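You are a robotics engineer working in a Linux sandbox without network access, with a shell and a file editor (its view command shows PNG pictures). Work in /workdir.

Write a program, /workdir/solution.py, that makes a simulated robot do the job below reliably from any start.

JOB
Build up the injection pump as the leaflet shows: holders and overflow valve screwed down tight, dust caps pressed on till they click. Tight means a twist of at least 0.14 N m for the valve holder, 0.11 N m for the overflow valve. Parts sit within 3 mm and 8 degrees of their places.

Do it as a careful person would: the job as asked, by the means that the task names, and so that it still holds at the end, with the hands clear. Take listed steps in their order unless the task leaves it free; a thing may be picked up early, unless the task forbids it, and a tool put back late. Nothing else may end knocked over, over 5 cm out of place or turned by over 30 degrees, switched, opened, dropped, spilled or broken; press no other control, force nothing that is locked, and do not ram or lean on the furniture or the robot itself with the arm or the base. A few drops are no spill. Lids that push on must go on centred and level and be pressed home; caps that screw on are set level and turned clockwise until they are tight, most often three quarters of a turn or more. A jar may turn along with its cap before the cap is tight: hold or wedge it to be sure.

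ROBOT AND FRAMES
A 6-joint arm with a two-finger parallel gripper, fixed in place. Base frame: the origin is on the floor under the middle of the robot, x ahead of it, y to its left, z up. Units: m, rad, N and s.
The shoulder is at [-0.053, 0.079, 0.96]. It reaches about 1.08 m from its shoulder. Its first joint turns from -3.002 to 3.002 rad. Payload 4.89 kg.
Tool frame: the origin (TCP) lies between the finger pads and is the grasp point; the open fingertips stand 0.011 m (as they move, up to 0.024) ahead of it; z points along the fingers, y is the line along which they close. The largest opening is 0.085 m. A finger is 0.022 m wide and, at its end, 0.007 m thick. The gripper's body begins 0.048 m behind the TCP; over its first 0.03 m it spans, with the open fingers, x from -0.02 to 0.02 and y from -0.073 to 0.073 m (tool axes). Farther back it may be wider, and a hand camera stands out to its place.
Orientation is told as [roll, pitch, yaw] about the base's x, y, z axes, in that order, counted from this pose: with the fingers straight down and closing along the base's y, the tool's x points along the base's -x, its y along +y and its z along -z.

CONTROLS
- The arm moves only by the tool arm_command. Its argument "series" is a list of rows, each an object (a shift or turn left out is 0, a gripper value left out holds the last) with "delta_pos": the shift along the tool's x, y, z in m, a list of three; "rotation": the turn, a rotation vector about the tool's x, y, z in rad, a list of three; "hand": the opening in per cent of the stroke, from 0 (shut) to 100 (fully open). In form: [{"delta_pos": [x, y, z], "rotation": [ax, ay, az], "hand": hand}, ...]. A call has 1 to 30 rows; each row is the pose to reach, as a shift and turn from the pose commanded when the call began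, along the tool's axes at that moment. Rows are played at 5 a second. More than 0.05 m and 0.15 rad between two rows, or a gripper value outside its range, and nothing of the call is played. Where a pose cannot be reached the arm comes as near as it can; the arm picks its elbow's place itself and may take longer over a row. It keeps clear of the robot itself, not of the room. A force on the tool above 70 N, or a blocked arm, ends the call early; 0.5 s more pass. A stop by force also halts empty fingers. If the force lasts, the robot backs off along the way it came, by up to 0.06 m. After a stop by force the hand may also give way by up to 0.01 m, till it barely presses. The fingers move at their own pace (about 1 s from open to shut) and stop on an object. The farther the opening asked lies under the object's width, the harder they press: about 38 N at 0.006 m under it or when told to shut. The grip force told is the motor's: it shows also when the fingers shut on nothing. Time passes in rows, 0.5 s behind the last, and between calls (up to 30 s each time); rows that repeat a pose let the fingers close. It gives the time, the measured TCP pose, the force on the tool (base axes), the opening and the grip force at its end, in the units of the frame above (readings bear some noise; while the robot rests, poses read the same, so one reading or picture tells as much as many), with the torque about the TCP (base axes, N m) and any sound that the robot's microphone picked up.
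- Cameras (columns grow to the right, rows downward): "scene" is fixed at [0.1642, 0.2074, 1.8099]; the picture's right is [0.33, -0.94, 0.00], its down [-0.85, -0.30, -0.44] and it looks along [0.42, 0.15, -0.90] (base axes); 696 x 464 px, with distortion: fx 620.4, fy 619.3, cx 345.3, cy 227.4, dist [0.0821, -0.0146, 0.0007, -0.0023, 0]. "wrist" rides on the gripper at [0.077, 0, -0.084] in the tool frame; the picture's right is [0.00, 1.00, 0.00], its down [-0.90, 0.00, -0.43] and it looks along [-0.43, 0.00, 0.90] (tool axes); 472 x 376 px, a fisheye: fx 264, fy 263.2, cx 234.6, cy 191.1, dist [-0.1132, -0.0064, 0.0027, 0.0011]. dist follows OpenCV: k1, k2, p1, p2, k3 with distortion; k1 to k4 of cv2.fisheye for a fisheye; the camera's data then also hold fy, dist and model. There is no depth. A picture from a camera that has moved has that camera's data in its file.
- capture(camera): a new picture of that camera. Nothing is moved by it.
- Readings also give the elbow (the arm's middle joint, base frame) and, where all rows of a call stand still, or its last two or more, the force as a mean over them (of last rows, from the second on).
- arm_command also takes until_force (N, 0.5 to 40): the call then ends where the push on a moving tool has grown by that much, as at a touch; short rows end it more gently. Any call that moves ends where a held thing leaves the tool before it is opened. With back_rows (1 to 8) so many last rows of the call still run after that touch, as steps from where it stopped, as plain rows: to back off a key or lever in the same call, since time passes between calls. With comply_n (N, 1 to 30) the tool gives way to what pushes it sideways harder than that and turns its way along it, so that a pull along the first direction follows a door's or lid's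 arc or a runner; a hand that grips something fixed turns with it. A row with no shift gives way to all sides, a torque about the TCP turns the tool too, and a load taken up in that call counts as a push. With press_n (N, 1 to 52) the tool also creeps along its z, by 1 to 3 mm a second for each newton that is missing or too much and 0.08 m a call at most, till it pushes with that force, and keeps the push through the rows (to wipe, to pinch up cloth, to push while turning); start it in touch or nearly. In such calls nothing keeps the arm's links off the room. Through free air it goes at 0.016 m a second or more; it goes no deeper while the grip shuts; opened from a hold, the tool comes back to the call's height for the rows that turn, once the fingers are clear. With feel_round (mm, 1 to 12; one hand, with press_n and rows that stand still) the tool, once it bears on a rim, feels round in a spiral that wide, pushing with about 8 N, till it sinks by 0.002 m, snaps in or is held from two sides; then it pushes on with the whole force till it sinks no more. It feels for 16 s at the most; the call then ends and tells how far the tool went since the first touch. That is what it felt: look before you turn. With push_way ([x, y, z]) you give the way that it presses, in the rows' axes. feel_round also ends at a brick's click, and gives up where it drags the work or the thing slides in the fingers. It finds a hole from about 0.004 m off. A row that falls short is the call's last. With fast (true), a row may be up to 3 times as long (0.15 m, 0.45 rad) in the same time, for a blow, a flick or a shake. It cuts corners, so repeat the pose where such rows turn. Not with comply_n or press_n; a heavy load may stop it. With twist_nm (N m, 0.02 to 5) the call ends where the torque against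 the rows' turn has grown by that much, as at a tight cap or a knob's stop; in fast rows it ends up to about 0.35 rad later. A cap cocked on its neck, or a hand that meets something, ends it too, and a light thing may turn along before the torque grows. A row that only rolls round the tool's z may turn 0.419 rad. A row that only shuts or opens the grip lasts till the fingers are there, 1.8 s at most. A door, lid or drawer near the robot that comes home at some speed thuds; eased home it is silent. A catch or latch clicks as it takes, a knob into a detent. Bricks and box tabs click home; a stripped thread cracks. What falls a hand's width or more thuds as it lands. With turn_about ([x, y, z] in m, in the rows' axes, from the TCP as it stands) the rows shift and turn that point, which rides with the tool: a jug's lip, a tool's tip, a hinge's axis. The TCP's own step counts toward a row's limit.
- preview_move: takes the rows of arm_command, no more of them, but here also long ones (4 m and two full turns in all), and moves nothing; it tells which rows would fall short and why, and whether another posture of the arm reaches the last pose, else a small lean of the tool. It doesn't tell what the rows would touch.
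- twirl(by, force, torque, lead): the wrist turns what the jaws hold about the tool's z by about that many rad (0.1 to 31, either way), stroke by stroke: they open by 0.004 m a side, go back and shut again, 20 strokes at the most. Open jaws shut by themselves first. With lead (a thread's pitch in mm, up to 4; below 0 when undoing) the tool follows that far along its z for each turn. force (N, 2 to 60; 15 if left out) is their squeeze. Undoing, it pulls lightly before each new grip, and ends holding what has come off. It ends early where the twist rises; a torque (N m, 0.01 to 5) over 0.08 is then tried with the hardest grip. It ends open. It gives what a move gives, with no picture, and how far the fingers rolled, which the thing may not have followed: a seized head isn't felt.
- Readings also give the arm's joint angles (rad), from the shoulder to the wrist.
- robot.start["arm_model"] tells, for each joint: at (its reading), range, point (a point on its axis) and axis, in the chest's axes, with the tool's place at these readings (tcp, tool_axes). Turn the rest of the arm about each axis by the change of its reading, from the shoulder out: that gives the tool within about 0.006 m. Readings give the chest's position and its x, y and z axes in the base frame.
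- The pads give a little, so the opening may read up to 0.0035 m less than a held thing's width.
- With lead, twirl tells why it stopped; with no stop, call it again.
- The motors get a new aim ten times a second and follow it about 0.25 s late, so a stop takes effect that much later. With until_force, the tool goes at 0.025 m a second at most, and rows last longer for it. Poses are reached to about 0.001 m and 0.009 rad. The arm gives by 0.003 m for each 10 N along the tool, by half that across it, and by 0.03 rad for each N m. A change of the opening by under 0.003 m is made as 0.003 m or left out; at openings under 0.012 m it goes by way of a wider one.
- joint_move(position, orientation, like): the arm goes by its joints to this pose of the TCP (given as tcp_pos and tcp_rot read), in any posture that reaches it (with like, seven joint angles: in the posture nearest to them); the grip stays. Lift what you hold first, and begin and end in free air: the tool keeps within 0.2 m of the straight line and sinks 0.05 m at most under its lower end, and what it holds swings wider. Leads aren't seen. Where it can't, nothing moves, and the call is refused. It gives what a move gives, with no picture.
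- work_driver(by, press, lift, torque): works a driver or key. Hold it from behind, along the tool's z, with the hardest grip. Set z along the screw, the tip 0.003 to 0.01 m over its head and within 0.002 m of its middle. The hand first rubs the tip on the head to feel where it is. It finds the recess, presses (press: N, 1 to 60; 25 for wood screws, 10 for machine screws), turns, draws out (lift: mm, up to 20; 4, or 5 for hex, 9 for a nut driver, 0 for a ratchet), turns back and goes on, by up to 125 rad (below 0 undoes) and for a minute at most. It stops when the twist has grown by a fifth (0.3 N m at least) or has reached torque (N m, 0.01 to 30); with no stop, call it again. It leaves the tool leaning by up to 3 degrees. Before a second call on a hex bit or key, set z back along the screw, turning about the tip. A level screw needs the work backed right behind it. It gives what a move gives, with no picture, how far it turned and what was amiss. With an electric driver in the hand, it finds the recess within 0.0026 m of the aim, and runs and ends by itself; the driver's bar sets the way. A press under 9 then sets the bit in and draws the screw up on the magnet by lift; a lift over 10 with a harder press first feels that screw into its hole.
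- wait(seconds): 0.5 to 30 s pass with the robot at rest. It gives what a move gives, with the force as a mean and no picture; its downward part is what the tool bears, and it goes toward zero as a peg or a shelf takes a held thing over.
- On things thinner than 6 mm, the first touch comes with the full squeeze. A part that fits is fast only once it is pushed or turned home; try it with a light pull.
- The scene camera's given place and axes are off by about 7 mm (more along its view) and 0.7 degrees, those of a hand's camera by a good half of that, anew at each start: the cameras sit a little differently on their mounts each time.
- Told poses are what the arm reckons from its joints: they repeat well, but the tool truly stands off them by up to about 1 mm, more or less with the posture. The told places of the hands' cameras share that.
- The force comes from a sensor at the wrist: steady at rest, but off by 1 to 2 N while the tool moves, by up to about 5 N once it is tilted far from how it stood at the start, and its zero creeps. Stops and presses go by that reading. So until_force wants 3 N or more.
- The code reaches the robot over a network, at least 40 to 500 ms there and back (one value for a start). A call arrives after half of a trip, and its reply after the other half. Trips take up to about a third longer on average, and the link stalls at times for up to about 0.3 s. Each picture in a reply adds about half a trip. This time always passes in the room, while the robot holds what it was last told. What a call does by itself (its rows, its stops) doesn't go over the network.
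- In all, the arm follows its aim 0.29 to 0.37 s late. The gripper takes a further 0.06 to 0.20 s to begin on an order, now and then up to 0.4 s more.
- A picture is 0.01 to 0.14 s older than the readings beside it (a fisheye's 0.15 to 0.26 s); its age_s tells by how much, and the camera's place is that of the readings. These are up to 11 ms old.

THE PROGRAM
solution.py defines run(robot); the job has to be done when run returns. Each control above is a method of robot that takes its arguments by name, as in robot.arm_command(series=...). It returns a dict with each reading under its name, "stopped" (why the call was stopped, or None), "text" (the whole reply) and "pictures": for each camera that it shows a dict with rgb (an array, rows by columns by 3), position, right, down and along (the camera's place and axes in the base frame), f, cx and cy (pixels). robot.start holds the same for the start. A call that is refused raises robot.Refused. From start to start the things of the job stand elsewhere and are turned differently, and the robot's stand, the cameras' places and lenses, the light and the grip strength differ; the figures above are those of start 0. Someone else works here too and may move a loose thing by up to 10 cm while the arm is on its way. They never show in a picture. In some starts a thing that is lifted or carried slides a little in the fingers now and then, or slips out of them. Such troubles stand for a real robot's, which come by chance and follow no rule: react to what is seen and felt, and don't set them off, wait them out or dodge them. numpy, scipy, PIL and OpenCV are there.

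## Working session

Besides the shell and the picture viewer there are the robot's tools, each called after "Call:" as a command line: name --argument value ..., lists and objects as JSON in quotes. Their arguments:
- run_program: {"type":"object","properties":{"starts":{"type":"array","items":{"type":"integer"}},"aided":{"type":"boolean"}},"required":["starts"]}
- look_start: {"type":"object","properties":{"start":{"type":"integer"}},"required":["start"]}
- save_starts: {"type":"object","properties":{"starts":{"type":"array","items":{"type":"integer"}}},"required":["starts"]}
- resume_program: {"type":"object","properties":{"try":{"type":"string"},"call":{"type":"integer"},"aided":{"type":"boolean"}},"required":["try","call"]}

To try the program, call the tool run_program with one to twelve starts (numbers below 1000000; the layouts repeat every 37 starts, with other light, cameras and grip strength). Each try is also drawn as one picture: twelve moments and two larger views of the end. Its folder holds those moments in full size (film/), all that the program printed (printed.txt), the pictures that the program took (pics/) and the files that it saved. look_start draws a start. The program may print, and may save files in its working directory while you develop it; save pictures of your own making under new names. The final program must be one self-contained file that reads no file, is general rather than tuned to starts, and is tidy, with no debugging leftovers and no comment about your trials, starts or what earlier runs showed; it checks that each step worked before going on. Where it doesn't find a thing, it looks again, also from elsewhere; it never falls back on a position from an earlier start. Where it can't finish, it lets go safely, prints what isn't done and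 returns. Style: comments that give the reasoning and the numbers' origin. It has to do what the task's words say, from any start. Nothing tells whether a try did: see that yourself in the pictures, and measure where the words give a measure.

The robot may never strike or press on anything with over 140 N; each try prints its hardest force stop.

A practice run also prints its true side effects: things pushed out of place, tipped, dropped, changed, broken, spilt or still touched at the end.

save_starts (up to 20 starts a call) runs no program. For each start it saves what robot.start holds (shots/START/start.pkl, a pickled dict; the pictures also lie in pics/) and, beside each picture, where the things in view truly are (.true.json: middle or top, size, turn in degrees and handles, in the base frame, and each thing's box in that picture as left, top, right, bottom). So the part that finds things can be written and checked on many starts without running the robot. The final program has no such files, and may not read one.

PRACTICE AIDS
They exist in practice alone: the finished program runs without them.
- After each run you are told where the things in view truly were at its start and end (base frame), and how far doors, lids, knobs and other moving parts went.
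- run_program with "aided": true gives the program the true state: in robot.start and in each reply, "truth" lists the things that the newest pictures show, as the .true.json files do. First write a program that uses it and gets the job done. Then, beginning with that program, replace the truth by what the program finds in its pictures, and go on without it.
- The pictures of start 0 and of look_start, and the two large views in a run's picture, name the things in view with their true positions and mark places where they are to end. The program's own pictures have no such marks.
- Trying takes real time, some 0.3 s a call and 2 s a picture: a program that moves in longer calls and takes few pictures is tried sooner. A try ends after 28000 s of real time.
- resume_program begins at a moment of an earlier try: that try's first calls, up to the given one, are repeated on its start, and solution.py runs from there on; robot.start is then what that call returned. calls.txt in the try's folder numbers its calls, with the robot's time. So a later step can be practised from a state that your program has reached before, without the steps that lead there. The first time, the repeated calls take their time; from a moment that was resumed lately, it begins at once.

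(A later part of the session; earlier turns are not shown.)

```bash
cd /workdir && cat src/s9*
```

```text
# ---------------------------------------------------------------------------------------------
# The job.
# ---------------------------------------------------------------------------------------------

# The leaflet's steps in their order, as (part, port).
STEPS = [*itertools.product(("valve", "spring", "holder"), range(4)), ("overflow", 4),
         *itertools.product(["cap"], range(4))]
NAMES = {"valve": "delivery valve", "spring": "spring", "holder": "valve holder",
         "overflow": "overflow valve", "cap": "dust cap"}
# The height of a part's foot over the pump's top, found by touch: set in, and home.
SEATS = {"valve": (-20, -20), "spring": (-4, -4), "holder": (-3.3, -10.8),
         "overflow": (-3.3, -10.8), "cap": (23.6, 22.4)}
BENEATH = {"spring": "valve", "holder": "spring", "cap": "holder"}
TORQUES = {"holder": 0.22, "overflow": 0.18}     # over half as much again as the job asks for
# Where the bench is looked at, in the pump's frame; a search also takes in its back.
STATIONS = [(-0.42, 0), (-0.42, -0.15), (-0.25, -0.02), (-0.22, -0.16), (-0.07, -0.12),
            (0.08, -0.12), (0.24, -0.16), (0.27, -0.02), (0.44, -0.16), (0.46, 0)]
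BACK_STATIONS = [(0.46, 0.16), (0.26, 0.12), (0.08, 0.07), (-0.08, 0.07), (-0.26, 0.12),
                 (-0.44, 0.16)]
CLOSE, FAR = 0.145, 0.29                         # camera distances for one part and for many


def name_of(kind, index):
    return NAMES[kind] if kind == "overflow" else f"{NAMES[kind]} {index + 1}"


def top_height(kind, home=True):
    """How high over the pump's top the part ends; zero for no part."""
    return (SEATS[kind][home] + PROFILES[kind][-1][1]) * MM if kind else 0.0


def touch_point(lean):
    """Where the shut fingers touch a top: leaning, they do so near their lower edge."""
    return np.array([8 * MM * (lean > 0), 0, fingertip(0)])


class Finder(Mover):
    """Keeps track of the loose parts."""

    def __init__(self, robot):
        super().__init__(robot)
        self.mounted = {}
        self.surveys, self.search_due = 0, False

    def loose_parts(self, kind=None):
        return [part for part in self.bench.parts
                if part not in self.mounted.values() and kind in (None, part.kind)]

    def grid(self, middle, length, width):
        ticks = np.meshgrid(np.arange(-length, length, CELL), np.arange(-width, width, CELL), 0)
        return (np.stack(ticks, -1)[:, :, 0] @ self.bench.pump.frame[:3, :3].T
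                + [*middle[:2], self.bench.height])

    def survey(self, views=()):
        """Look over the whole bench; each further time from other places."""
        bench, pump, views = self.bench, self.bench.pump.frame, list(views)
        first, aside = not self.surveys, heading(np.array(2.4 * self.surveys))
        self.surveys, self.search_due = self.surveys + 1, False
        for station in STATIONS if first else STATIONS + BACK_STATIONS:
            place = moved(pump, [*station, 0] + 0.03 * aside * (not first))
            direction = pump[:3, :3] @ unit([0, -0.2, 1] + 0.25 * aside * (not first))
            with contextlib.suppress(Trouble):
                views.append(self.look_from(place, direction, FAR, ups=(0, 10, 20)))
        grid = self.grid(pump[:3, 3], 0.72, 0.36)
        if bench.top is None:
            bench.wood = wood_colour(views, bench.pump)
        evidence = [Evidence(view, bench) for view in views]
        bench.boards = max(find_boards(evidence, bench, grid), bench.boards, key=len)
        if bench.top is None:
            bench.top, bench.leaflet = find_top_and_leaflet(evidence, bench, grid)
        del evidence
        self.refresh(views, grid)

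    def refresh(self, views, grid):
        """Replace what is known of the parts over the grid by what the views show there."""
        bench = self.bench
        evidence = [Evidence(view, bench) for view in views]
        inside = [part for part in self.loose_parts()
                  if np.linalg.norm(grid[..., :2] - part.middle[:2], axis=-1).min() < CELL]
        unseen = [part for part in inside
                  if all(np.mean(one.worth(part.points()) > 0.08) < 0.8 for one in evidence)]
        bench.parts = [part for part in bench.parts if part not in inside]
        for one, part in itertools.product(evidence, bench.parts):
            one.spend(part)
        found = find_parts(evidence, bench, grid + 14 * MM * UP)
        bench.parts += found + [part for part in unseen
                                if all(new.distance(part.middle) > 5 * MM for new in found)]
        # A shadow can pass for a dark part, with a likeness of up to 0.5. So a faint find is
        # dropped if the kit is complete without it.
        for kind in PROFILES:
            needed = sum(step[0] == kind and step not in self.mounted for step in STEPS)
            spare = sorted(self.loose_parts(kind), key=lambda part: -part.likeness)[needed:]
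            bench.parts = [part for part in bench.parts
                           if part not in spare or part.likeness > 0.55]

    def look_twice(self, place, distance):
        """Two pictures, from above and from 35 degrees aside: between them they give heights."""
        first = self.look_from(place, UP, distance)

        def awkward(back):
            apart = angle_between(back, first.eye - place)
            return (((angle_between(back, UP) - 35 * DEG) / (10 * DEG)) ** 2
                    + (np.maximum(28 * DEG - apart, 0) / (5 * DEG)) ** 2)

        return [first, self.look(place, distance, awkward)]

    def look_round(self, place):
        """Look for parts as far round a place as one may have been moved or have rolled."""
        place = np.array([*place[:2], self.bench.height])
        # The pump would hide a place beside or under it, so look a little before it.
        while self.bench.pump.distance(place) < 0.02:
            place -= 0.01 * self.bench.pump.frame[:3, 1]
        self.refresh(self.look_twice(place, FAR), self.grid(place, 0.15, 0.15))

    def inspect(self, part):
        """Measure a part in close-ups, and its neighbours with it."""
        views = self.look_twice(part.middle, CLOSE)
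        self.refresh(views, self.grid(part.middle, 0.05, 0.05))
        found = min(self.loose_parts(part.kind), default=None,
                    key=lambda other: np.linalg.norm(other.middle - part.middle))
        if found is None or np.linalg.norm(found.middle - part.middle) > 0.025:
            self.look_round(part.middle)
            raise Trouble(f"a {NAMES[part.kind]} is no longer where it was")
        if found.kind == "cap" and self.is_open_at_top(found, views):
            self.bench.parts.remove(found)
            found = turned_over(found)
            self.bench.parts.append(found)
        return found

    def is_open_at_top(self, cap, views):
        """The open end of a cap is dark inside."""
        ends = [cap, turned_over(cap)]
        for end in ends:
            if hollowness(end, views) is None and abs(end.axis[2]) < 0.5:
                with contextlib.suppress(Trouble):
                    views.append(self.look_from(cap.middle, unit(end.axis + 0.8 * UP), CLOSE))
        top, foot = (hollowness(end, views) for end in ends)
        LOG('hollow', top, foot, cap.axis)
        # Half way between a closed end, at 0, and an open one that the light falls into, at 0.6.
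        limit = 0.3
        return (limit if top is None else top) > (limit if foot is None else foot)


class Handler(Finder):
    """Takes loose parts and puts them down."""

    def __init__(self, robot):
        super().__init__(robot)
        self.grip = None
        self.failures = []               # tool poses at which taking a part went wrong
        self.lost_at = None              # about where a part has slipped out of the fingers

    def choose(self, kind):
        """The handiest loose part of a kind; upright and near ones first, stubborn ones last."""
        def effort(part):
            tries = sum(np.linalg.norm(tool[:3, 3] - part.middle) < 0.035 for tool in self.failures)
            return (0.7 * tries + (part.axis[2] < 0.999)
                    + np.linalg.norm(part.middle - self.arm.tool[:3, 3]))

        for _ in range(3):
            if not self.loose_parts(kind):
                self.survey()
        if not self.loose_parts(kind):
            raise GiveUp(f"no {NAMES[kind]} is to be found")
        return min(self.loose_parts(kind), key=effort)

    def fetch(self, kind, lean):
        """Take a part; tells whether it is now held ready for mounting, or was only set out."""
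        part = self.inspect(self.choose(kind))
        grip = choose_grip(self.bench, part, self.failures, lean)
        if grip is None:
            # Make room by taking a neighbour away.
            self.failures.append(pose(part.middle))
            others = [other for other in self.loose_parts()
                      if other is not part and other.distance(part.points()).min() < 0.025]
            if others:
                neighbour = self.inspect(others[len(self.failures) % len(others)])
                grip = choose_grip(self.bench, neighbour, self.failures, 0)
        if grip is None:
            raise Trouble(f"there is no room to take a {NAMES[kind]}")
        LOG('grip', grip.part.kind, '%.1f' % grip.cost, grip.mounts or grip.up, grip.tool[:3, 2], '%.1f %.1f' % (grip.width / MM, grip.opening / MM), grip.way_out)
        self.failures.append(grip.tool)
        self.travel(shifted(grip.tool, 0.05 * grip.way_out), grip.opening)
        if has_moved(grip.part, Evidence(self.shoot(), self.bench)):
            raise Trouble(f"the {NAMES[grip.part.kind]} has moved")
        self.take(grip)
        self.failures.pop()
        if grip.mounts and grip.part.kind == kind:
            return True
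        self.put_down()
        return False

    def take(self, grip):
        """From above the part: close in, grip and lift."""
        self.grip = grip
        self.creep(grip.tool, force=5.0)
        if gap_between(self.arm.tool, grip.tool)[0] > 2.5 * MM:
            self.arm.go(shifted(self.arm.tool, 0.04 * grip.way_out))
            raise Trouble(f"the fingers did not get down to the {NAMES[grip.part.kind]}")
        # The pads centre the part between them; along them it stays where it is.
        short = (grip.tool[:3, 3] - self.arm.tool[:3, 3]) @ self.arm.tool[:3, :3] * [1, 0, 1]
        self.arm.set_fingers(grip.narrowest - 6 * MM)
        # A narrower opening means that only an edge is pinched, a wider one that something
        # else is between the pads.
        if not grip.narrowest - 1.5 * MM < self.arm.opening < grip.width + 4.5 * MM:
            self.arm.set_fingers(grip.opening)
            self.arm.go(shifted(self.arm.tool, 0.04 * grip.way_out))
            raise Trouble(f"the fingers did not close on the {NAMES[grip.part.kind]}")
        self.load = Part(grip.part.kind, shifted(grip.held.frame, short))
        self.bench.parts = [part for part in self.bench.parts if part is not grip.part]
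        lift = min(0.05, 0.035 / grip.way_out[2])
        self.arm.go(shifted(self.arm.tool, lift * grip.way_out), 0.015)
        self.check_load()

    def holding(self):
        """Empty fingers would have closed to the 6 mm less that they were told."""
        return self.arm.opening > self.grip.narrowest - 4 * MM

    def check_load(self):
        INHAND(self)
        if not self.holding():
            raise Trouble(f"the {NAMES[self.load.kind]} slipped out of the fingers")

    def let_go(self):
        self.arm.set_fingers(self.arm.opening + 10 * MM)
        part, self.load = Part(self.load.kind, self.arm.tool @ self.load.frame), None
        return part

    def resting_place(self):
        """Where the carried part can be put down, if need be where it lay; and the way out."""
        tools = resting_places(self.bench, self.load, self.grip.up, self.arm.opening + 10 * MM,
                               self.arm.tool)
        for tool in itertools.islice(tools, 0, 30, 3):
            if self.route(shifted(tool, CLEAR * UP)):
                return tool, UP
        self.failures.append(self.grip.tool)
        return self.grip.tool, self.grip.way_out

    def put_down(self):
        """Set the carried part on the bench.

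        If it touches down too early, something unknown is there, and the spot counts as taken
        till it is looked at. If it does so on another spot too, the part has slid in the fingers.
        """
        for _ in range(2):
            tool, way_out = self.resting_place()
            self.travel(shifted(tool, CLEAR * way_out))
            self.check_load()
            self.creep(shifted(tool, -4 * MM * UP), slowly=12 * MM)
            LOG('put down at %.1f' % ((self.arm.tool[2, 3] - tool[2, 3]) * 1000))
            self.check_load()
            if self.arm.tool[2, 3] < tool[2, 3] + 9 * MM:
                break
            spot = [*moved(tool, self.load.middle)[:2], self.bench.height]
            self.bench.parts.append(Part(self.load.kind, pose(spot)))
        self.bench.parts.append(squared(self.let_go(), self.bench))
        self.arm.go(self.raised(shifted(self.arm.tool, 0.05 * way_out), 0), 0.02)

    def back_off(self):
        """After a trouble: note a loss, and get the hand clear."""
        if self.load is not None and not self.holding():
            # The fingers take a while to close on nothing, so the part left some 80 mm earlier.
            back = self.grip.tool[:3, 3] - self.arm.tool[:3, 3]
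            self.lost_at = self.arm.tool[:3, 3] + unit(back) * min(0.08, np.linalg.norm(back))
            self.load = None
        if self.arm.tool[2, 3] < self.bench.height + PUMP_TOP + 0.09:
            with contextlib.suppress(Trouble):
                self.rise(0.05)

    def recover(self):
        """Empty the hand, and find again what has slipped out of it."""
        if self.load is not None:
            self.put_down()
        if self.lost_at is not None:
            place, self.lost_at = self.lost_at, None
            known = len(self.loose_parts(self.grip.part.kind))
            self.look_round(place)
            self.search_due |= len(self.loose_parts(self.grip.part.kind)) <= known
        if self.search_due:
            self.survey()


class Fitter(Handler):
    """Mounts the parts on the pump."""

    def __init__(self, robot):
        super().__init__(robot)
        self.too_high = []               # by how much each mounted part felt too high

    def bias(self):
        """Eye and touch differ by up to 2 mm in height, but alike at all ports."""
        return np.median(self.too_high or 0)

    def outward(self, index):
        """Axes whose x points from the robot to a port."""
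        return turn(np.arctan2(*(self.bench.port(index) - self.kinematics.base)[1::-1]) * UP)

    def lean_at(self, index, height=0.08, point=touch_point, elbow=0.25):
        """How far the hand must lean outwards to bring a point so high over a port.

        Upright, it reaches about 0.89 m; each degree adds 4.6 mm. The fingertips do not work
        higher than 0.08 m over the pump.
        """
        for lean in np.arange(0, 25, 0.5) * DEG:
            axes = self.outward(index) @ leaning(lean)
            tool = pose(self.bench.port(index) + height * UP - axes @ point(lean), axes)
            if self.kinematics.joints(tool)[2] > elbow:
                return lean
        raise GiveUp("the pump is out of reach")

    def over_port(self, index, height, point):
        """The tool pose that has a point of the tool's frame so high over a port."""
        axes = self.outward(index) @ leaning(self.lean_at(index))
        return pose(self.bench.port(index) + height * UP - axes @ point, axes)

    def push(self, force, rows, **options):
        """Press straight down for so many rows."""
        down = (-UP @ self.arm.tool[:3, :3]).tolist()
        self.arm.play([self.arm.tool] * rows, press_n=force, push_way=down, **options)

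    def height_of(self, point, index):
        return moved(self.arm.tool, point)[2] - self.bench.port(index)[2]

    def insert(self, index):
        """Lower the carried part into or onto a port till it rests on its seat."""
        kind, foot = self.load.kind, self.load.frame[:3, 3]
        seat, rim = SEATS[kind][0] * MM, top_height(BENEATH.get(kind))
        above = self.over_port(index, rim + 5 * MM, foot)
        # A part that slips should fall a short way, and on the bare bench. So it is carried low,
        # and it comes over the pump only at the end, from the front.
        front = shifted(above, -0.11 * self.bench.pump.frame[:3, 1])
        front[2, 3] = self.cruising(front)
        if self.room_at(front) > 15 * MM:
            self.travel(front)
        self.travel(shifted(above, 0.02 * UP))
        self.check_load()
        if not self.creep(above, slowly=3 * MM):
            self.arm.settle(above)
            self.creep(self.over_port(index, seat - 1.5 * MM, foot), slowly=0.05, force=7.0)
        # A thread has to be at its start. Other parts are 9 mm or more too high on a rim, and
        # from less they drop home. If the part bears on a rim, the hand feels round for the way in.
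        for spiral in (0, 3, 6):
            if spiral:
                self.push(8, 5, feel_round=spiral)
            LOG('insert', kind, index, spiral, 'short of seat %.1f' % ((self.height_of(foot, index) - seat) * 1000))
            self.check_load()
            if self.height_of(foot, index) < seat + (1.5 if kind in TORQUES else 6) * MM:
                return
        raise Trouble(f"the {NAMES[kind]} did not go in")

    def feel_top(self, kind, index):
        """Touch what stands in a port with the shut fingers; gives its height over the pump."""
        tip, rim = touch_point(self.lean_at(index)), top_height(BENEATH.get(kind))
        above = self.over_port(index, rim + PROFILES[kind][-1][1] * MM + 5 * MM, tip)
        if self.arm.tool[2, 3] < above[2, 3]:
            self.rise(above[2, 3] - self.arm.tool[2, 3])
        self.travel(above)
        self.arm.set_fingers(0)
        # Go slowly from just above where the part is hoped to be.
        for low in (top_height(kind) - 3 * MM, -2 * MM):
            if self.creep(self.over_port(index, low, tip), slowly=8 * MM):
                break
        LOG('top', kind, index, '%.1f want %.1f' % ((self.height_of(tip, index) - self.bias()) * 1000, top_height(kind) * 1000), 'bias %.1f' % (self.bias() * 1000))
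        return self.height_of(tip, index) - self.bias()

    def straddle(self, kind, index):
        """Bring the open fingers down round the hexagon of a part that stands in its port."""
        opening = widest_section(kind)[2] / 0.866 + 8 * MM
        tip = fingertip(opening) * UP
        self.rise(0.03)
        self.travel(self.over_port(index, top_height(kind, home=False) + 8 * MM, tip), opening)
        if self.creep(self.over_port(index, 12 * MM, tip), slowly=0):
            raise Trouble(f"the fingers do not get round the {NAMES[kind]}")

    def screw(self, index, turns, torque):
        """Twirl the part between the fingers by each of the angles; gives what stopped that."""
        def tilt(angle):
            pads = pose(moved(self.arm.tool, 0.018 * UP))
            swing = pose(rotation=turn(-angle * self.outward(index)[:, 1]))
            if angle:
                self.arm.go(pads @ swing @ inverse(pads) @ self.arm.tool)

        # The hand rolls about its own axis, so at a far port it stands as upright as it can.
        spare = self.lean_at(index) - self.lean_at(index, 0.036, lambda _: np.zeros(3), 0.19)
        if spare and self.load is not None:
            self.let_go()
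        self.load = stopped = None
        tilt(-spare)
        for by in turns:
            # Both threads advance about 2 mm a turn.
            stopped = stopped or self.arm.order(self.robot.twirl, by=by, force=15, torque=torque,
                                                lead=2 * np.sign(by))
        if turns[0] < 0:
            self.arm.set_fingers(self.arm.opening + 8 * MM)      # undoing may end in a hold
        tilt(spare)
        LOG('twirl', stopped, 'lean %.1f - %.1f' % (self.lean_at(index) / DEG, spare / DEG))
        return stopped

    def tighten(self, kind, index):
        """Screw the part down; tells whether the wrist felt the torque."""
        if self.load is None:
            self.straddle(kind, index)
        # The threads are some 22 rad long, more than one call does. Beyond 28 rad the
        # fingertips, which follow the thread, would come down on the pump.
        return "torque asked for" in str(self.screw(index, (19, 9), TORQUES[kind]))

    def press_cap(self):
        """With the shut fingers on the cap, press ever harder till it clicks.

        No push fit takes more than 45 N, so after the last press the cap is on in any case.
        """
        for force in (12, 22, 32, 42, 52):
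            if not self.arm.clicked:
                self.push(force, 8)
                LOG('press', force, self.arm.clicked)
        return True

    def take_out(self, kind, index, top):
        """Take a part that sits wrongly in a port back to the bench."""
        if kind in TORQUES:
            self.straddle(kind, index)
            self.screw(index, (-19, -19), 2 * TORQUES[kind])
            top = self.feel_top(kind, index)
            if top < top_height(kind, home=False) - 2 * MM:
                raise Trouble(f"the {NAMES[kind]} is still in its thread")
        self.rise(0.02)
        width, heights = MOUNTING_GRIPS[kind]
        foot = top - PROFILES[kind][-1][1] * MM
        height = max(foot + heights[0] * MM, 2 * MM) + corner_drop(self.lean_at(index))
        tool = self.over_port(index, height, fingertip(width * MM) * UP)
        part = Part(kind, pose(self.bench.port(index) + foot * UP))
        grip = Grip(part, tool, width * MM, (width + 14) * MM, None)
        self.travel(pose([*tool[:2, 3], self.arm.tool[2, 3]], tool[:3, :3]), grip.opening)
        self.take(grip)
        self.put_down()

    def mount(self, kind, index):
        """Do one step of the leaflet. What comes next is told by the height felt at the port."""
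        empty, home = top_height(BENEATH.get(kind)), top_height(kind)
        set_in = top_height(kind, home=False)
        bare, fastened, troubles = True, False, []
        for _ in range(36):
            try:
                self.recover()
                if bare:
                    if not self.fetch(kind, self.lean_at(index)):
                        continue
                    bare = fastened = self.arm.clicked = False
                    self.insert(index)
                    if kind in TORQUES:
                        fastened = self.tighten(kind, index)
                    else:
                        self.let_go()
                top = self.feel_top(kind, index)
                fast = fastened or set_in == home or (kind == "cap" and self.arm.clicked)
                bare = top < empty + 2 * MM
                # The first part to go in is a valve, which is either home or far from it.
                if fast and not bare and abs(top - home) < (2.5 if self.too_high else 4) * MM:
                    self.too_high.append(top + self.bias() - home)
                    part = Part(kind, pose(self.bench.port(index) + SEATS[kind][1] * MM * UP))
                    self.mounted[kind, index] = part
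                    self.bench.parts.append(part)
                    return self.rise(0.03)
                if bare:
                    self.rise(0.03)
                elif not fast and top < set_in + 2.5 * MM:
                    fastened = self.press_cap() if kind == "cap" else self.tighten(kind, index)
                else:
                    fastened = self.arm.clicked = False
                    self.take_out(kind, index, top)
            except Trouble as trouble:
                if str(trouble) not in troubles:
                    print(f"{name_of(kind, index)}: {trouble}")
                LOG('TROUBLE', trouble)
                troubles.append(str(trouble))
                # When much goes wrong, what is known of the bench may be out of date.
                self.search_due |= len(troubles) % 4 == 0
                self.back_off()
        raise GiveUp(f"too many attempts went wrong with the {name_of(kind, index)}")

    def get_ready(self):
        for _ in range(3):
            try:
                return self.survey(self.measure_pump())
            except Trouble as trouble:
                print(trouble)
                self.back_off()
        raise GiveUp("the pump could not be measured")

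    def retire(self):
        """Put down what is still in the hand, and end high over the bench."""
        for _ in range(3):
            try:
                if self.load is not None:
                    self.put_down()
                return self.travel(self.raised(self.arm.tool, self.bench.height + 0.3), NARROW)
            except Trouble:
                self.back_off()


def run(robot):
    fitter = Fitter(robot)
    try:
        fitter.get_ready()
        for kind, index in STEPS:
            fitter.mount(kind, index)
    except GiveUp as reason:
        print(f"Stopping: {reason}.")
    finally:
        fitter.retire()
        left = [name_of(*step) for step in STEPS if step not in fitter.mounted]
        print(f"Not done: {', '.join(left)}." if left else "The pump is built up.")
```

```bash
cd /workdir && cat build.py dev/ed.py dev/t35.py dev/t36.py dev/t37.py dev/lib.py; ls runs | tail -15; nproc; free -g
```

```text
import glob,sys,re
def source(extra=()):
    return '\n\n'.join(open(f).read().rstrip('\n')+'\n' for f in sorted(glob.glob('/workdir/src/s*.py'))+list(extra))
if __name__=='__main__':
    s=source(sys.argv[1:])
    if not sys.argv[1:]:
        s=''.join(l for l in s.splitlines(True) if not re.match(r'\s*(LOG|INHAND)\(',l) and not l.rstrip().endswith('# dev'))
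    open('/workdir/solution.py','w').write(s)
def sub(path, old, new):
    path='/workdir/src/'+path; s=open(path).read()
    assert s.count(old)==1,(path,s.count(old),old[:60])
    open(path,'w').write(s.replace(old,new))
def between(path, a, b, new):
    path='/workdir/src/'+path; s=open(path).read()
    assert s.count(a)==1,(path,s.count(a),a); i=s.index(a); j=s.index(b,i) if b else len(s)
    open(path,'w').write(s[:i]+new+s[j:])
exec(open('/workdir/dev/lib.py').read())
cases=[('013_start62',460,'holder',[0.565,0.21]),('013_start64',266,'holder',[0.56,-0.248]),('013_start63',352,'holder',[0.531,0.087]),('013_start58',233,'holder',[0.827,-0.077]),('013_start63',199,'spring',[0.707,0.167]),('013_start63',306,'spring',[0.707,0.167])]
cols=[]
for run,n,kind,xy in cases:
    S=stream(run); b=bench_at(S,n); N=[s['n'] for s in S if 'pic' in s and s['n']<=n][-2:]
    V=[view_at(run,S,m) for m in N]
    p=min([p for p in b.parts if p.kind==kind],key=lambda p:np.linalg.norm(p.middle[:2]-xy)); print(run,p.middle,p.axis,moved(inverse(b.pump.frame),p.middle))
    cols.append(np.vstack([x for v in V for x in (overlay(v,p,55,2.2),crop(v,p.middle,55,2.2)[0])]))
cv2.imwrite('/tmp/a.png',np.hstack(cols))
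exec(open('/workdir/dev/lib.py').read())
cases=[('013_start62',460,'holder',[0.565,0.21]),('013_start64',266,'holder',[0.56,-0.248]),('013_start63',199,'spring',[0.707,0.167]),('013_start63',299,'spring',[0.707,0.167])]
_fit=fit_part; _pol=polish
def fit_part(kind,ev,seed,b):
    if kind==K: print('  seed',((seed[:2]-XY)*1000).round(),len(ev),np.array(b.levels_near(seed,0.03))-b.height)
    return _fit(kind,ev,seed,b)
def polish(kind,*a):
    F=_pol(kind,*a)
    if kind==K:
        for f in F: print('     ',((f.middle-[*XY,B.height])*1000).round(1),f.axis.round(2),'score %.0f like %.2f lh %.2f'%(f.score*1e6,f.likeness,B.likelihood(f)))
    return F
for run,n,K,XY in cases:
    S=stream(run); B=b=bench_at(S,n-1); N=[s['n'] for s in S if 'pic' in s and s['n']<=n][-2:]
    V=[view_at(run,S,m) for m in N]
    p=min([p for p in b.parts if p.kind==K],key=lambda p:np.linalg.norm(p.middle[:2]-XY)); print(run,p.middle,p.axis)
    f=Finder.__new__(Finder); f.bench=b; f.mounted={}
    f.refresh(V,f.grid(p.middle,0.05,0.05))
exec(open('/workdir/dev/lib.py').read())
run='013_start58'; S=stream(run); b=bench_at(S,233)
N=[230,233,236,371,383,395,452]
ims=[]
for n in N[:2]+N[3:]:
    v=view_at(run,S,n); im,M=crop(v,moved(b.pump.frame,[0.16,0,0.045]),110,2)
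    for x,r,c in ((153,14,(255,0,255)),(153,42,(255,0,255)),(157,14,(0,255,255)),(157,42,(0,255,255))):
        poly(im,v,moved(b.pump.frame,np.array([[x,r*np.cos(a),48+r*np.sin(a)] for a in np.linspace(0,6.29,45)])*MM),c,M)
    ims.append(im)
cv2.imwrite('/tmp/a.png',np.vstack([np.hstack(ims[:3]),np.hstack(ims[3:6])]))
for n in (235,370,382,394,406):
    T=tool_at(run,n)
    for H in hand_points(0.058):
        d=b.pump.distance(moved(T,H)); i=d.argmin(); print(n,round(d[i]*1000,1),(H[i]*1000).round(),(moved(inverse(b.pump.frame)@T,H[i])*1000).round(),end=' | ')
    print()
import pickle,sys,glob,os,time
sys.path.insert(0,'/workdir')
import build
exec(build.source(),globals())
from mont import mont
np.set_printoptions(precision=4,suppress=True,linewidth=200)
def load(run):
    d=pickle.load(open(run+'/shots.pkl','rb'))
    for s in d['shots']: s['view']=View(s['pic'],s['opening'],d.get('corr',np.zeros(6)))
    return d
def crop(view,X,half=40,scale=4,img=None):
    u,v=view.project(np.array(X,float))
    M=np.array([[scale,0,(half-u)*scale],[0,scale,(half-v)*scale]])
    im=np.ascontiguousarray(view.rgb[...,::-1]) if img is None else img
    return cv2.warpAffine(im,M,(int(2*half*scale),int(2*half*scale)),flags=cv2.INTER_CUBIC),M
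def poly(im,view,P,col,M=None):
    uv=view.project(np.asarray(P))
    if M is not None: uv=uv@M[:,:2].T+M[:,2]
    if np.abs(uv).max()<5000: cv2.polylines(im,[np.int32(np.round(uv*16))],False,col,1,cv2.LINE_AA,4)
NAMES={'delivery valve':'valve','delivery spring':'spring','valve holder':'holder','dust cap':'cap','overflow valve':'overflow','overflow valve (banjo bolt)':'overflow'}
def truth_frame(t):
    R=turn(t['yaw']*DEG*UP)@turn(t['tilt']*DEG*EX)
    if t['tilt']>20: R=R@turn(90*DEG*UP)
    else: R=R@turn(30*DEG*UP)
    return pose(np.array(t['centre'])-R[:,2]*t['size'][2]/2,R)
def LOG(*a): pass
def stream(run):
    f=open(f'/workdir/runs/{run}/shots.stream','rb'); out=[]
    while True:
        try: out.append(pickle.load(f))
        except Exception: return out
def bench_at(S,n):
    d=[s for s in S if 'state' in s and s['n']<=n][-1]
    b=Bench(Kinematics(S[0]['start'])); b.pump=Solid(d['pump'],PUMP_BOXES); b.height=d['pump'][2,3]
    b.boards=[Solid(f,x) for f,x in d['boards']]; b.top=Solid(d['pump'],d['top']); b.leaflet=Solid(d['leaflet'],[LEAFLET_BOX]); b.wood=d['wood']
    b.parts=[Part(k,f) for k,f in d['parts']]; b.corr=d['corr']; return b
def view_at(run,S,n):
    s=[s for s in S if 'pic' in s and s['n']==n][0]; corr=[x for x in S if 'state' in x][-1]['corr']
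    k=[x['n'] for x in S if 'pic' in x].index(n)
    rgb=cv2.imread(sorted(glob.glob(f'/workdir/runs/{run}/pics/*_wrist.png'),key=lambda p:int(os.path.basename(p).split('_')[0]))[k+1])[...,::-1]
    v=View(dict(s['pic'],rgb=rgb),s['opening'],corr); v.truth=s['truth']; return v
def tool_at(run,n):
    import re
    for l in open(f'/workdir/runs/{run}/log.txt'):
        if l.startswith(f'{n} ['):
            p=eval(re.search(r'tcp_pos=(\[.*?\])',l)[1]); r=eval(re.search(r'tcp_rot=(\[.*?\])',l)[1])
            return pose(p,Rotation.from_euler('xyz',r).as_matrix()@TOOL_DOWN)
def overlay(view,part,half=45,scale=2.2):
    im,M=crop(view,part.middle,half,scale)
    for rim in view.project(moved(part.frame,rims_of(part.kind))):
        uv=rim@M[:,:2].T+M[:,2]; cv2.polylines(im,[cv2.convexHull(np.int32(uv*16))],True,(255,0,255),1,cv2.LINE_AA,4)
    return im
012_start49
012_start51
012_start54
012_start55
012_start61
013_start57
013_start58
013_start59
013_start60
013_start62
013_start63
013_start64
013_start69
013_start71
013_start73
2
               total        used        free      shared  buff/cache   available
Mem:               3           0           3           0           0           3
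Swap:              0           0           0
```

```bash
cd /workdir && export OMP_NUM_THREADS=1 OPENBLAS_NUM_THREADS=1 && cp -r src src_bak4 && time python3 dev/t36.py 2>&1 | tail -80
```

```text
013_start62 [0.5639 0.2092 0.7535] [-0.9633  0.1042 -0.2472]
  seed [ 0. -2.] 2 [0.   0.01]
      [-5.2 -0.6 21.4] [-1.    0.07  0.  ] score 1202 like 0.80 lh 1.00
      [-5.2 -0.6 21.4] [-1.    0.07  0.  ] score 1202 like 0.80 lh 1.00
      [ 9.  -0.6 12.5] [ 1.   -0.05  0.  ] score 1345 like 0.74 lh 0.98
      [ 8.6 -0.7 12.9] [ 1.   -0.05 -0.04] score 1363 like 0.75 lh 0.91
013_start64 [ 0.5597 -0.2495  0.7533] [-0.4999 -0.8614  0.0898]
  seed [ 8. 10.] 2 [0.   0.01]
      [-2.8 -0.2 20.5] [-0.5  -0.86  0.  ] score 1087 like 0.59 lh 1.00
      [-2.8 -0.2 20.5] [-0.5  -0.86  0.  ] score 1087 like 0.59 lh 1.00
      [ 6.7  8.6 12.1] [0.71 0.7  0.  ] score 1085 like 0.57 lh 1.00
      [ 6.   8.6 13. ] [ 0.7   0.71 -0.1 ] score 1140 like 0.59 lh 0.96
013_start63 [0.7076 0.1659 0.7596] [0. 0. 1.]
  seed [12.  5.] 1 [0.    0.008]
      [8.5 5.1 5.2] [0.86 0.51 0.  ] score 191 like 1.38 lh 0.94
      [8.5 5.1 5.2] [0.86 0.51 0.  ] score 191 like 1.38 lh 0.94
      [ 0.5 -0.3 18.6] [0. 0. 1.] score 149 like 1.28 lh 1.00
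      [ 0.6 -0.9 19.7] [ 0.13 -0.01  0.99] score 160 like 1.28 lh 0.96
013_start63 [0.7158 0.1725 0.7454] [0.8374 0.5466 0.    ]
  seed [-1. -3.] 2 [0.    0.008]
      [ 0.1 -0.5 18.7] [0. 0. 1.] score 222 like 1.10 lh 1.00
      [ 0.7 -0.5 18.6] [0.12 0.   0.99] score 233 like 1.07 lh 0.96
      [ 5.4  2.6 12.6] [0.82 0.58 0.  ] score 233 like 0.88 lh 0.92
      [ 5.4  2.6 12.6] [0.82 0.58 0.  ] score 233 like 0.88 lh 0.92
      [7.1 1.5 6.5] [-0.98 -0.18  0.  ] score 235 like 0.85 lh 0.93
      [6.6 1.5 8.5] [-0.91 -0.29  0.28] score 259 like 0.95 lh 0.90
real	0m4.249s
user	0m4.080s
sys	0m0.145s
```

```bash
cd /workdir && cat dev/rec2.py; cat dev/stats.py; cat dev/show.sh; ls dev
```

```text
# development only: logs every call
import pickle, time, traceback, os, resource
np.set_printoptions(precision=4,suppress=True,linewidth=200)
TN={'delivery valve':'valve','delivery spring':'spring','valve holder':'holder','dust cap':'cap','overflow valve':'overflow'}
class Rec:
    def __init__(s,robot):
        s.robot=robot; s.start=robot.start; s.Refused=robot.Refused; s.truth=robot.start.get('truth'); s.log=open('log.txt','w'); s.n=0; s.last=robot.start; s.t0=time.time(); s.f=open('shots.stream','wb')
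    def __getattr__(s,name):
        def call(**kw):
            t=time.time(); o=getattr(s.robot,name)(**kw); s.n+=1
            if name=='capture':
                s.truth=o.get('truth'); p=o['pictures'][kw['camera']]
                pickle.dump(dict(n=s.n,pic={k:v for k,v in p.items() if k!='rgb'},truth=o.get('truth'),opening=s.last['opening']),s.f); s.f.flush(); txt=''
            else:
                s.last=o
                skip=('text','truth','pictures','joint angles','elbow',"joints allow a turn about the tool's z of",'chest position','chest axes','torque','mean force')
                txt=' '.join(f'{k}={v}' for k,v in o.items() if k not in skip and v is not None and not k.startswith('stopped in')).replace('the force on the tool changed by as much as was asked; the commanded pose now lies on the row\'s line, as far along as the tool got','FORCE')
            a={k:(v if k!='series' else (len(v),v[0].get('hand') and round(v[0]['hand']*.85,1))) for k,v in kw.items()}
            s.log.write(f'{s.n} [{time.time()-s.t0:.0f}] {name} {list(a.values())} -> {txt}\n'); s.log.flush()
            return o
        return call
REC=FIT=None
def LOG(*a):
    if REC: REC.log.write('# '+' '.join(str(x) for x in a)+'\n'); REC.log.flush()
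def nearest_truth(part):
    T=[t for t in REC.truth or [] if TN.get(t['name'])==part.kind]
    return min(T,key=lambda t:np.linalg.norm(t['centre']-part.middle),default=None)
def INHAND(f):
    if REC.truth is None: return
    f.shoot(); p=Part(f.load.kind,f.arm.tool@f.load.frame); t=nearest_truth(p)
    if t: LOG('inhand',p.kind,'err',((t['centre']-p.middle)@f.arm.tool[:3,:3]*1000).round(1),'tilt',t['tilt'],'exp %.0f'%(angle_between(p.axis,UP)/DEG),'open',f.arm.opening)
def state(tag):
    b=FIT.bench
    pickle.dump(dict(state=tag,n=REC.n,corr=FIT.correction,pump=b.pump.frame,boards=[(B.frame,B.boxes/MM) for B in b.boards],top=b.top and b.top.boxes/MM,leaflet=b.leaflet.frame,parts=[(p.kind,p.frame) for p in b.parts],wood=b.wood,mounted=list(FIT.mounted)),REC.f); REC.f.flush()
def wrap(cls,name,after):
    old=getattr(cls,name)
    def new(self,*a,**k):
        r=old(self,*a,**k); after(self,r,*a); return r
    setattr(cls,name,new)
def _insp(self,r,*a):
    t=nearest_truth(r)
    LOG('inspected',r.kind,r.middle,'tilt %.0f'%(angle_between(r.axis,UP)/DEG),*(('err',((r.middle-t['centre'])*1000).round(1),'true tilt',t['tilt']) if t else ()))
wrap(Finder,'inspect',_insp)
wrap(Finder,'refresh',lambda s,r,*a:(state('refresh'),LOG('loose',''.join(sorted(p.kind[0] for p in s.loose_parts())))))
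wrap(Fitter,'mount',lambda s,r,*a:LOG('MOUNTED',*a,'clock',REC.last['clock']))
_init=Fitter.__init__
def _new(self,robot):
    global FIT; _init(self,robot); FIT=self
Fitter.__init__=_new
_run=run
def run(robot):
    global REC
    REC=Rec(robot); pickle.dump(dict(start={k:v for k,v in robot.start.items() if k!='pictures'}),REC.f)
    try: _run(REC)
    except Exception: traceback.print_exc(); LOG(traceback.format_exc())
    print('real %.0f cpu %.0f rss %.0f'%(time.time()-REC.t0,time.process_time(),resource.getrusage(resource.RUSAGE_SELF).ru_maxrss/1024))
import sys,glob,re,numpy as np,collections
np.set_printoptions(precision=1,suppress=True,linewidth=170)
A=collections.defaultdict(list)
for f in sorted(sum([glob.glob(f'/workdir/runs/{p}*/log.txt') for p in sys.argv[1:]],[])):
    r=f.split('/')[-2]; n=0; prev=None
    for l in open(f):
        w=l.split()
        if l[0].isdigit():
            n=w[0]
            if 'out of reach' in l or 'crack' in l or 'thud' in l: print(r,n,l[l.index('gripper_force'):].strip()[:130])
        elif l.startswith('# insert'): A['insert',w[2],w[4]].append(float(w[-1]))
        elif l.startswith('# top'): A['top-want',w[2]].append(float(w[4])-float(w[6]))
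        elif l.startswith('# put down'): A['put',].append(float(w[-1]))
        elif l.startswith('# press') and w[-1]=='True': A['click',].append(float(w[2]))
        elif l.startswith('# twirl') and 'asked' not in l: print(r,n,l.strip())
        elif l.startswith('# TROUBLE'):
            if l!=prev: print(r,n,l.strip()[2:110])
            prev=l
        elif l.startswith('# inhand') or (l.startswith('# inspected') and 'err' in l):
            e=np.array(re.search(r'err \[(.*?)\]',l)[1].split(),float)
            if l.startswith('# inhand'):
                t=abs(float(w[w.index('tilt')+1])-float(w[w.index('exp')+1]))
                if 2.2<np.abs(e).max()<25 or 6<t<170 and np.abs(e).max()<25: print(r,n,l.strip()[2:])
            elif 2.2<np.abs(e).max()<25: print(r,n,l.strip()[2:])
for k in sorted(A): print(k,len(A[k]),np.percentile(A[k],[0,10,50,90,100]))
#!/bin/bash
# show.sh run [pattern] [before] [after]
grep -v -E "^# loose|capture" runs/$1/log.txt | uniq | sed -E 's/clock=[0-9.]+ //; s/arm_command //; s/contact_force/F/; s/gripper_force/g/; s/tcp_//g; s/opening/op/' | grep -B${3:-4} -A${4:-2} -E -m${5:-3} "${2:-TROUBLE}" | cut -c1-175
__pycache__
base.py
benches0.pkl
benches1.pkl
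cal5.npy
ed.py
exp1.py
exp2.py
lib.py
rec.py
rec2.py
show.sh
slips.py
stats.py
t1.py
t10.py
t11.py
t12.py
t13.py
t14.py
t15.py
t16.py
t17.py
t18.py
t19.py
t2.py
t20.py
t21.py
t22.py
t23.py
t24.py
t25.py
t26.py
t27.py
t28.py
t29.py
t3.py
t30.py
t31.py
t32.py
t33.py
t34.py
t35.py
t36.py
t37.py
t4.py
t5.py
t6.py
t7.py
t8.py
t9.py
t9b.py
track.py
```

```bash
cd /workdir && export OMP_NUM_THREADS=1 OPENBLAS_NUM_THREADS=1 && python3 dev/t35.py
```

```text
013_start62 [0.574  0.2094 0.7522] [ 0.9988 -0.05    0.    ] [ 0.1611 -0.2493  0.0125]
013_start64 [ 0.566  -0.2394  0.753 ] [ 0.7013  0.7052 -0.1042] [ 0.1139 -0.117   0.013 ]
013_start63 [0.5309 0.0866 0.7517] [-0.6372  0.7707  0.    ] [ 0.0262 -0.2023  0.0116]
013_start58 [ 0.8266 -0.0768  0.7511] [-0.5878  0.809   0.    ] [ 0.1887 -0.0255  0.0118]
013_start63 [0.7155 0.1721 0.7454] [0.8573 0.5148 0.    ] [-0.0951 -0.039   0.0052]
013_start63 [0.7072 0.1662 0.7589] [ 0.06   -0.03    0.9978] [-0.0877 -0.0459  0.0188]
```

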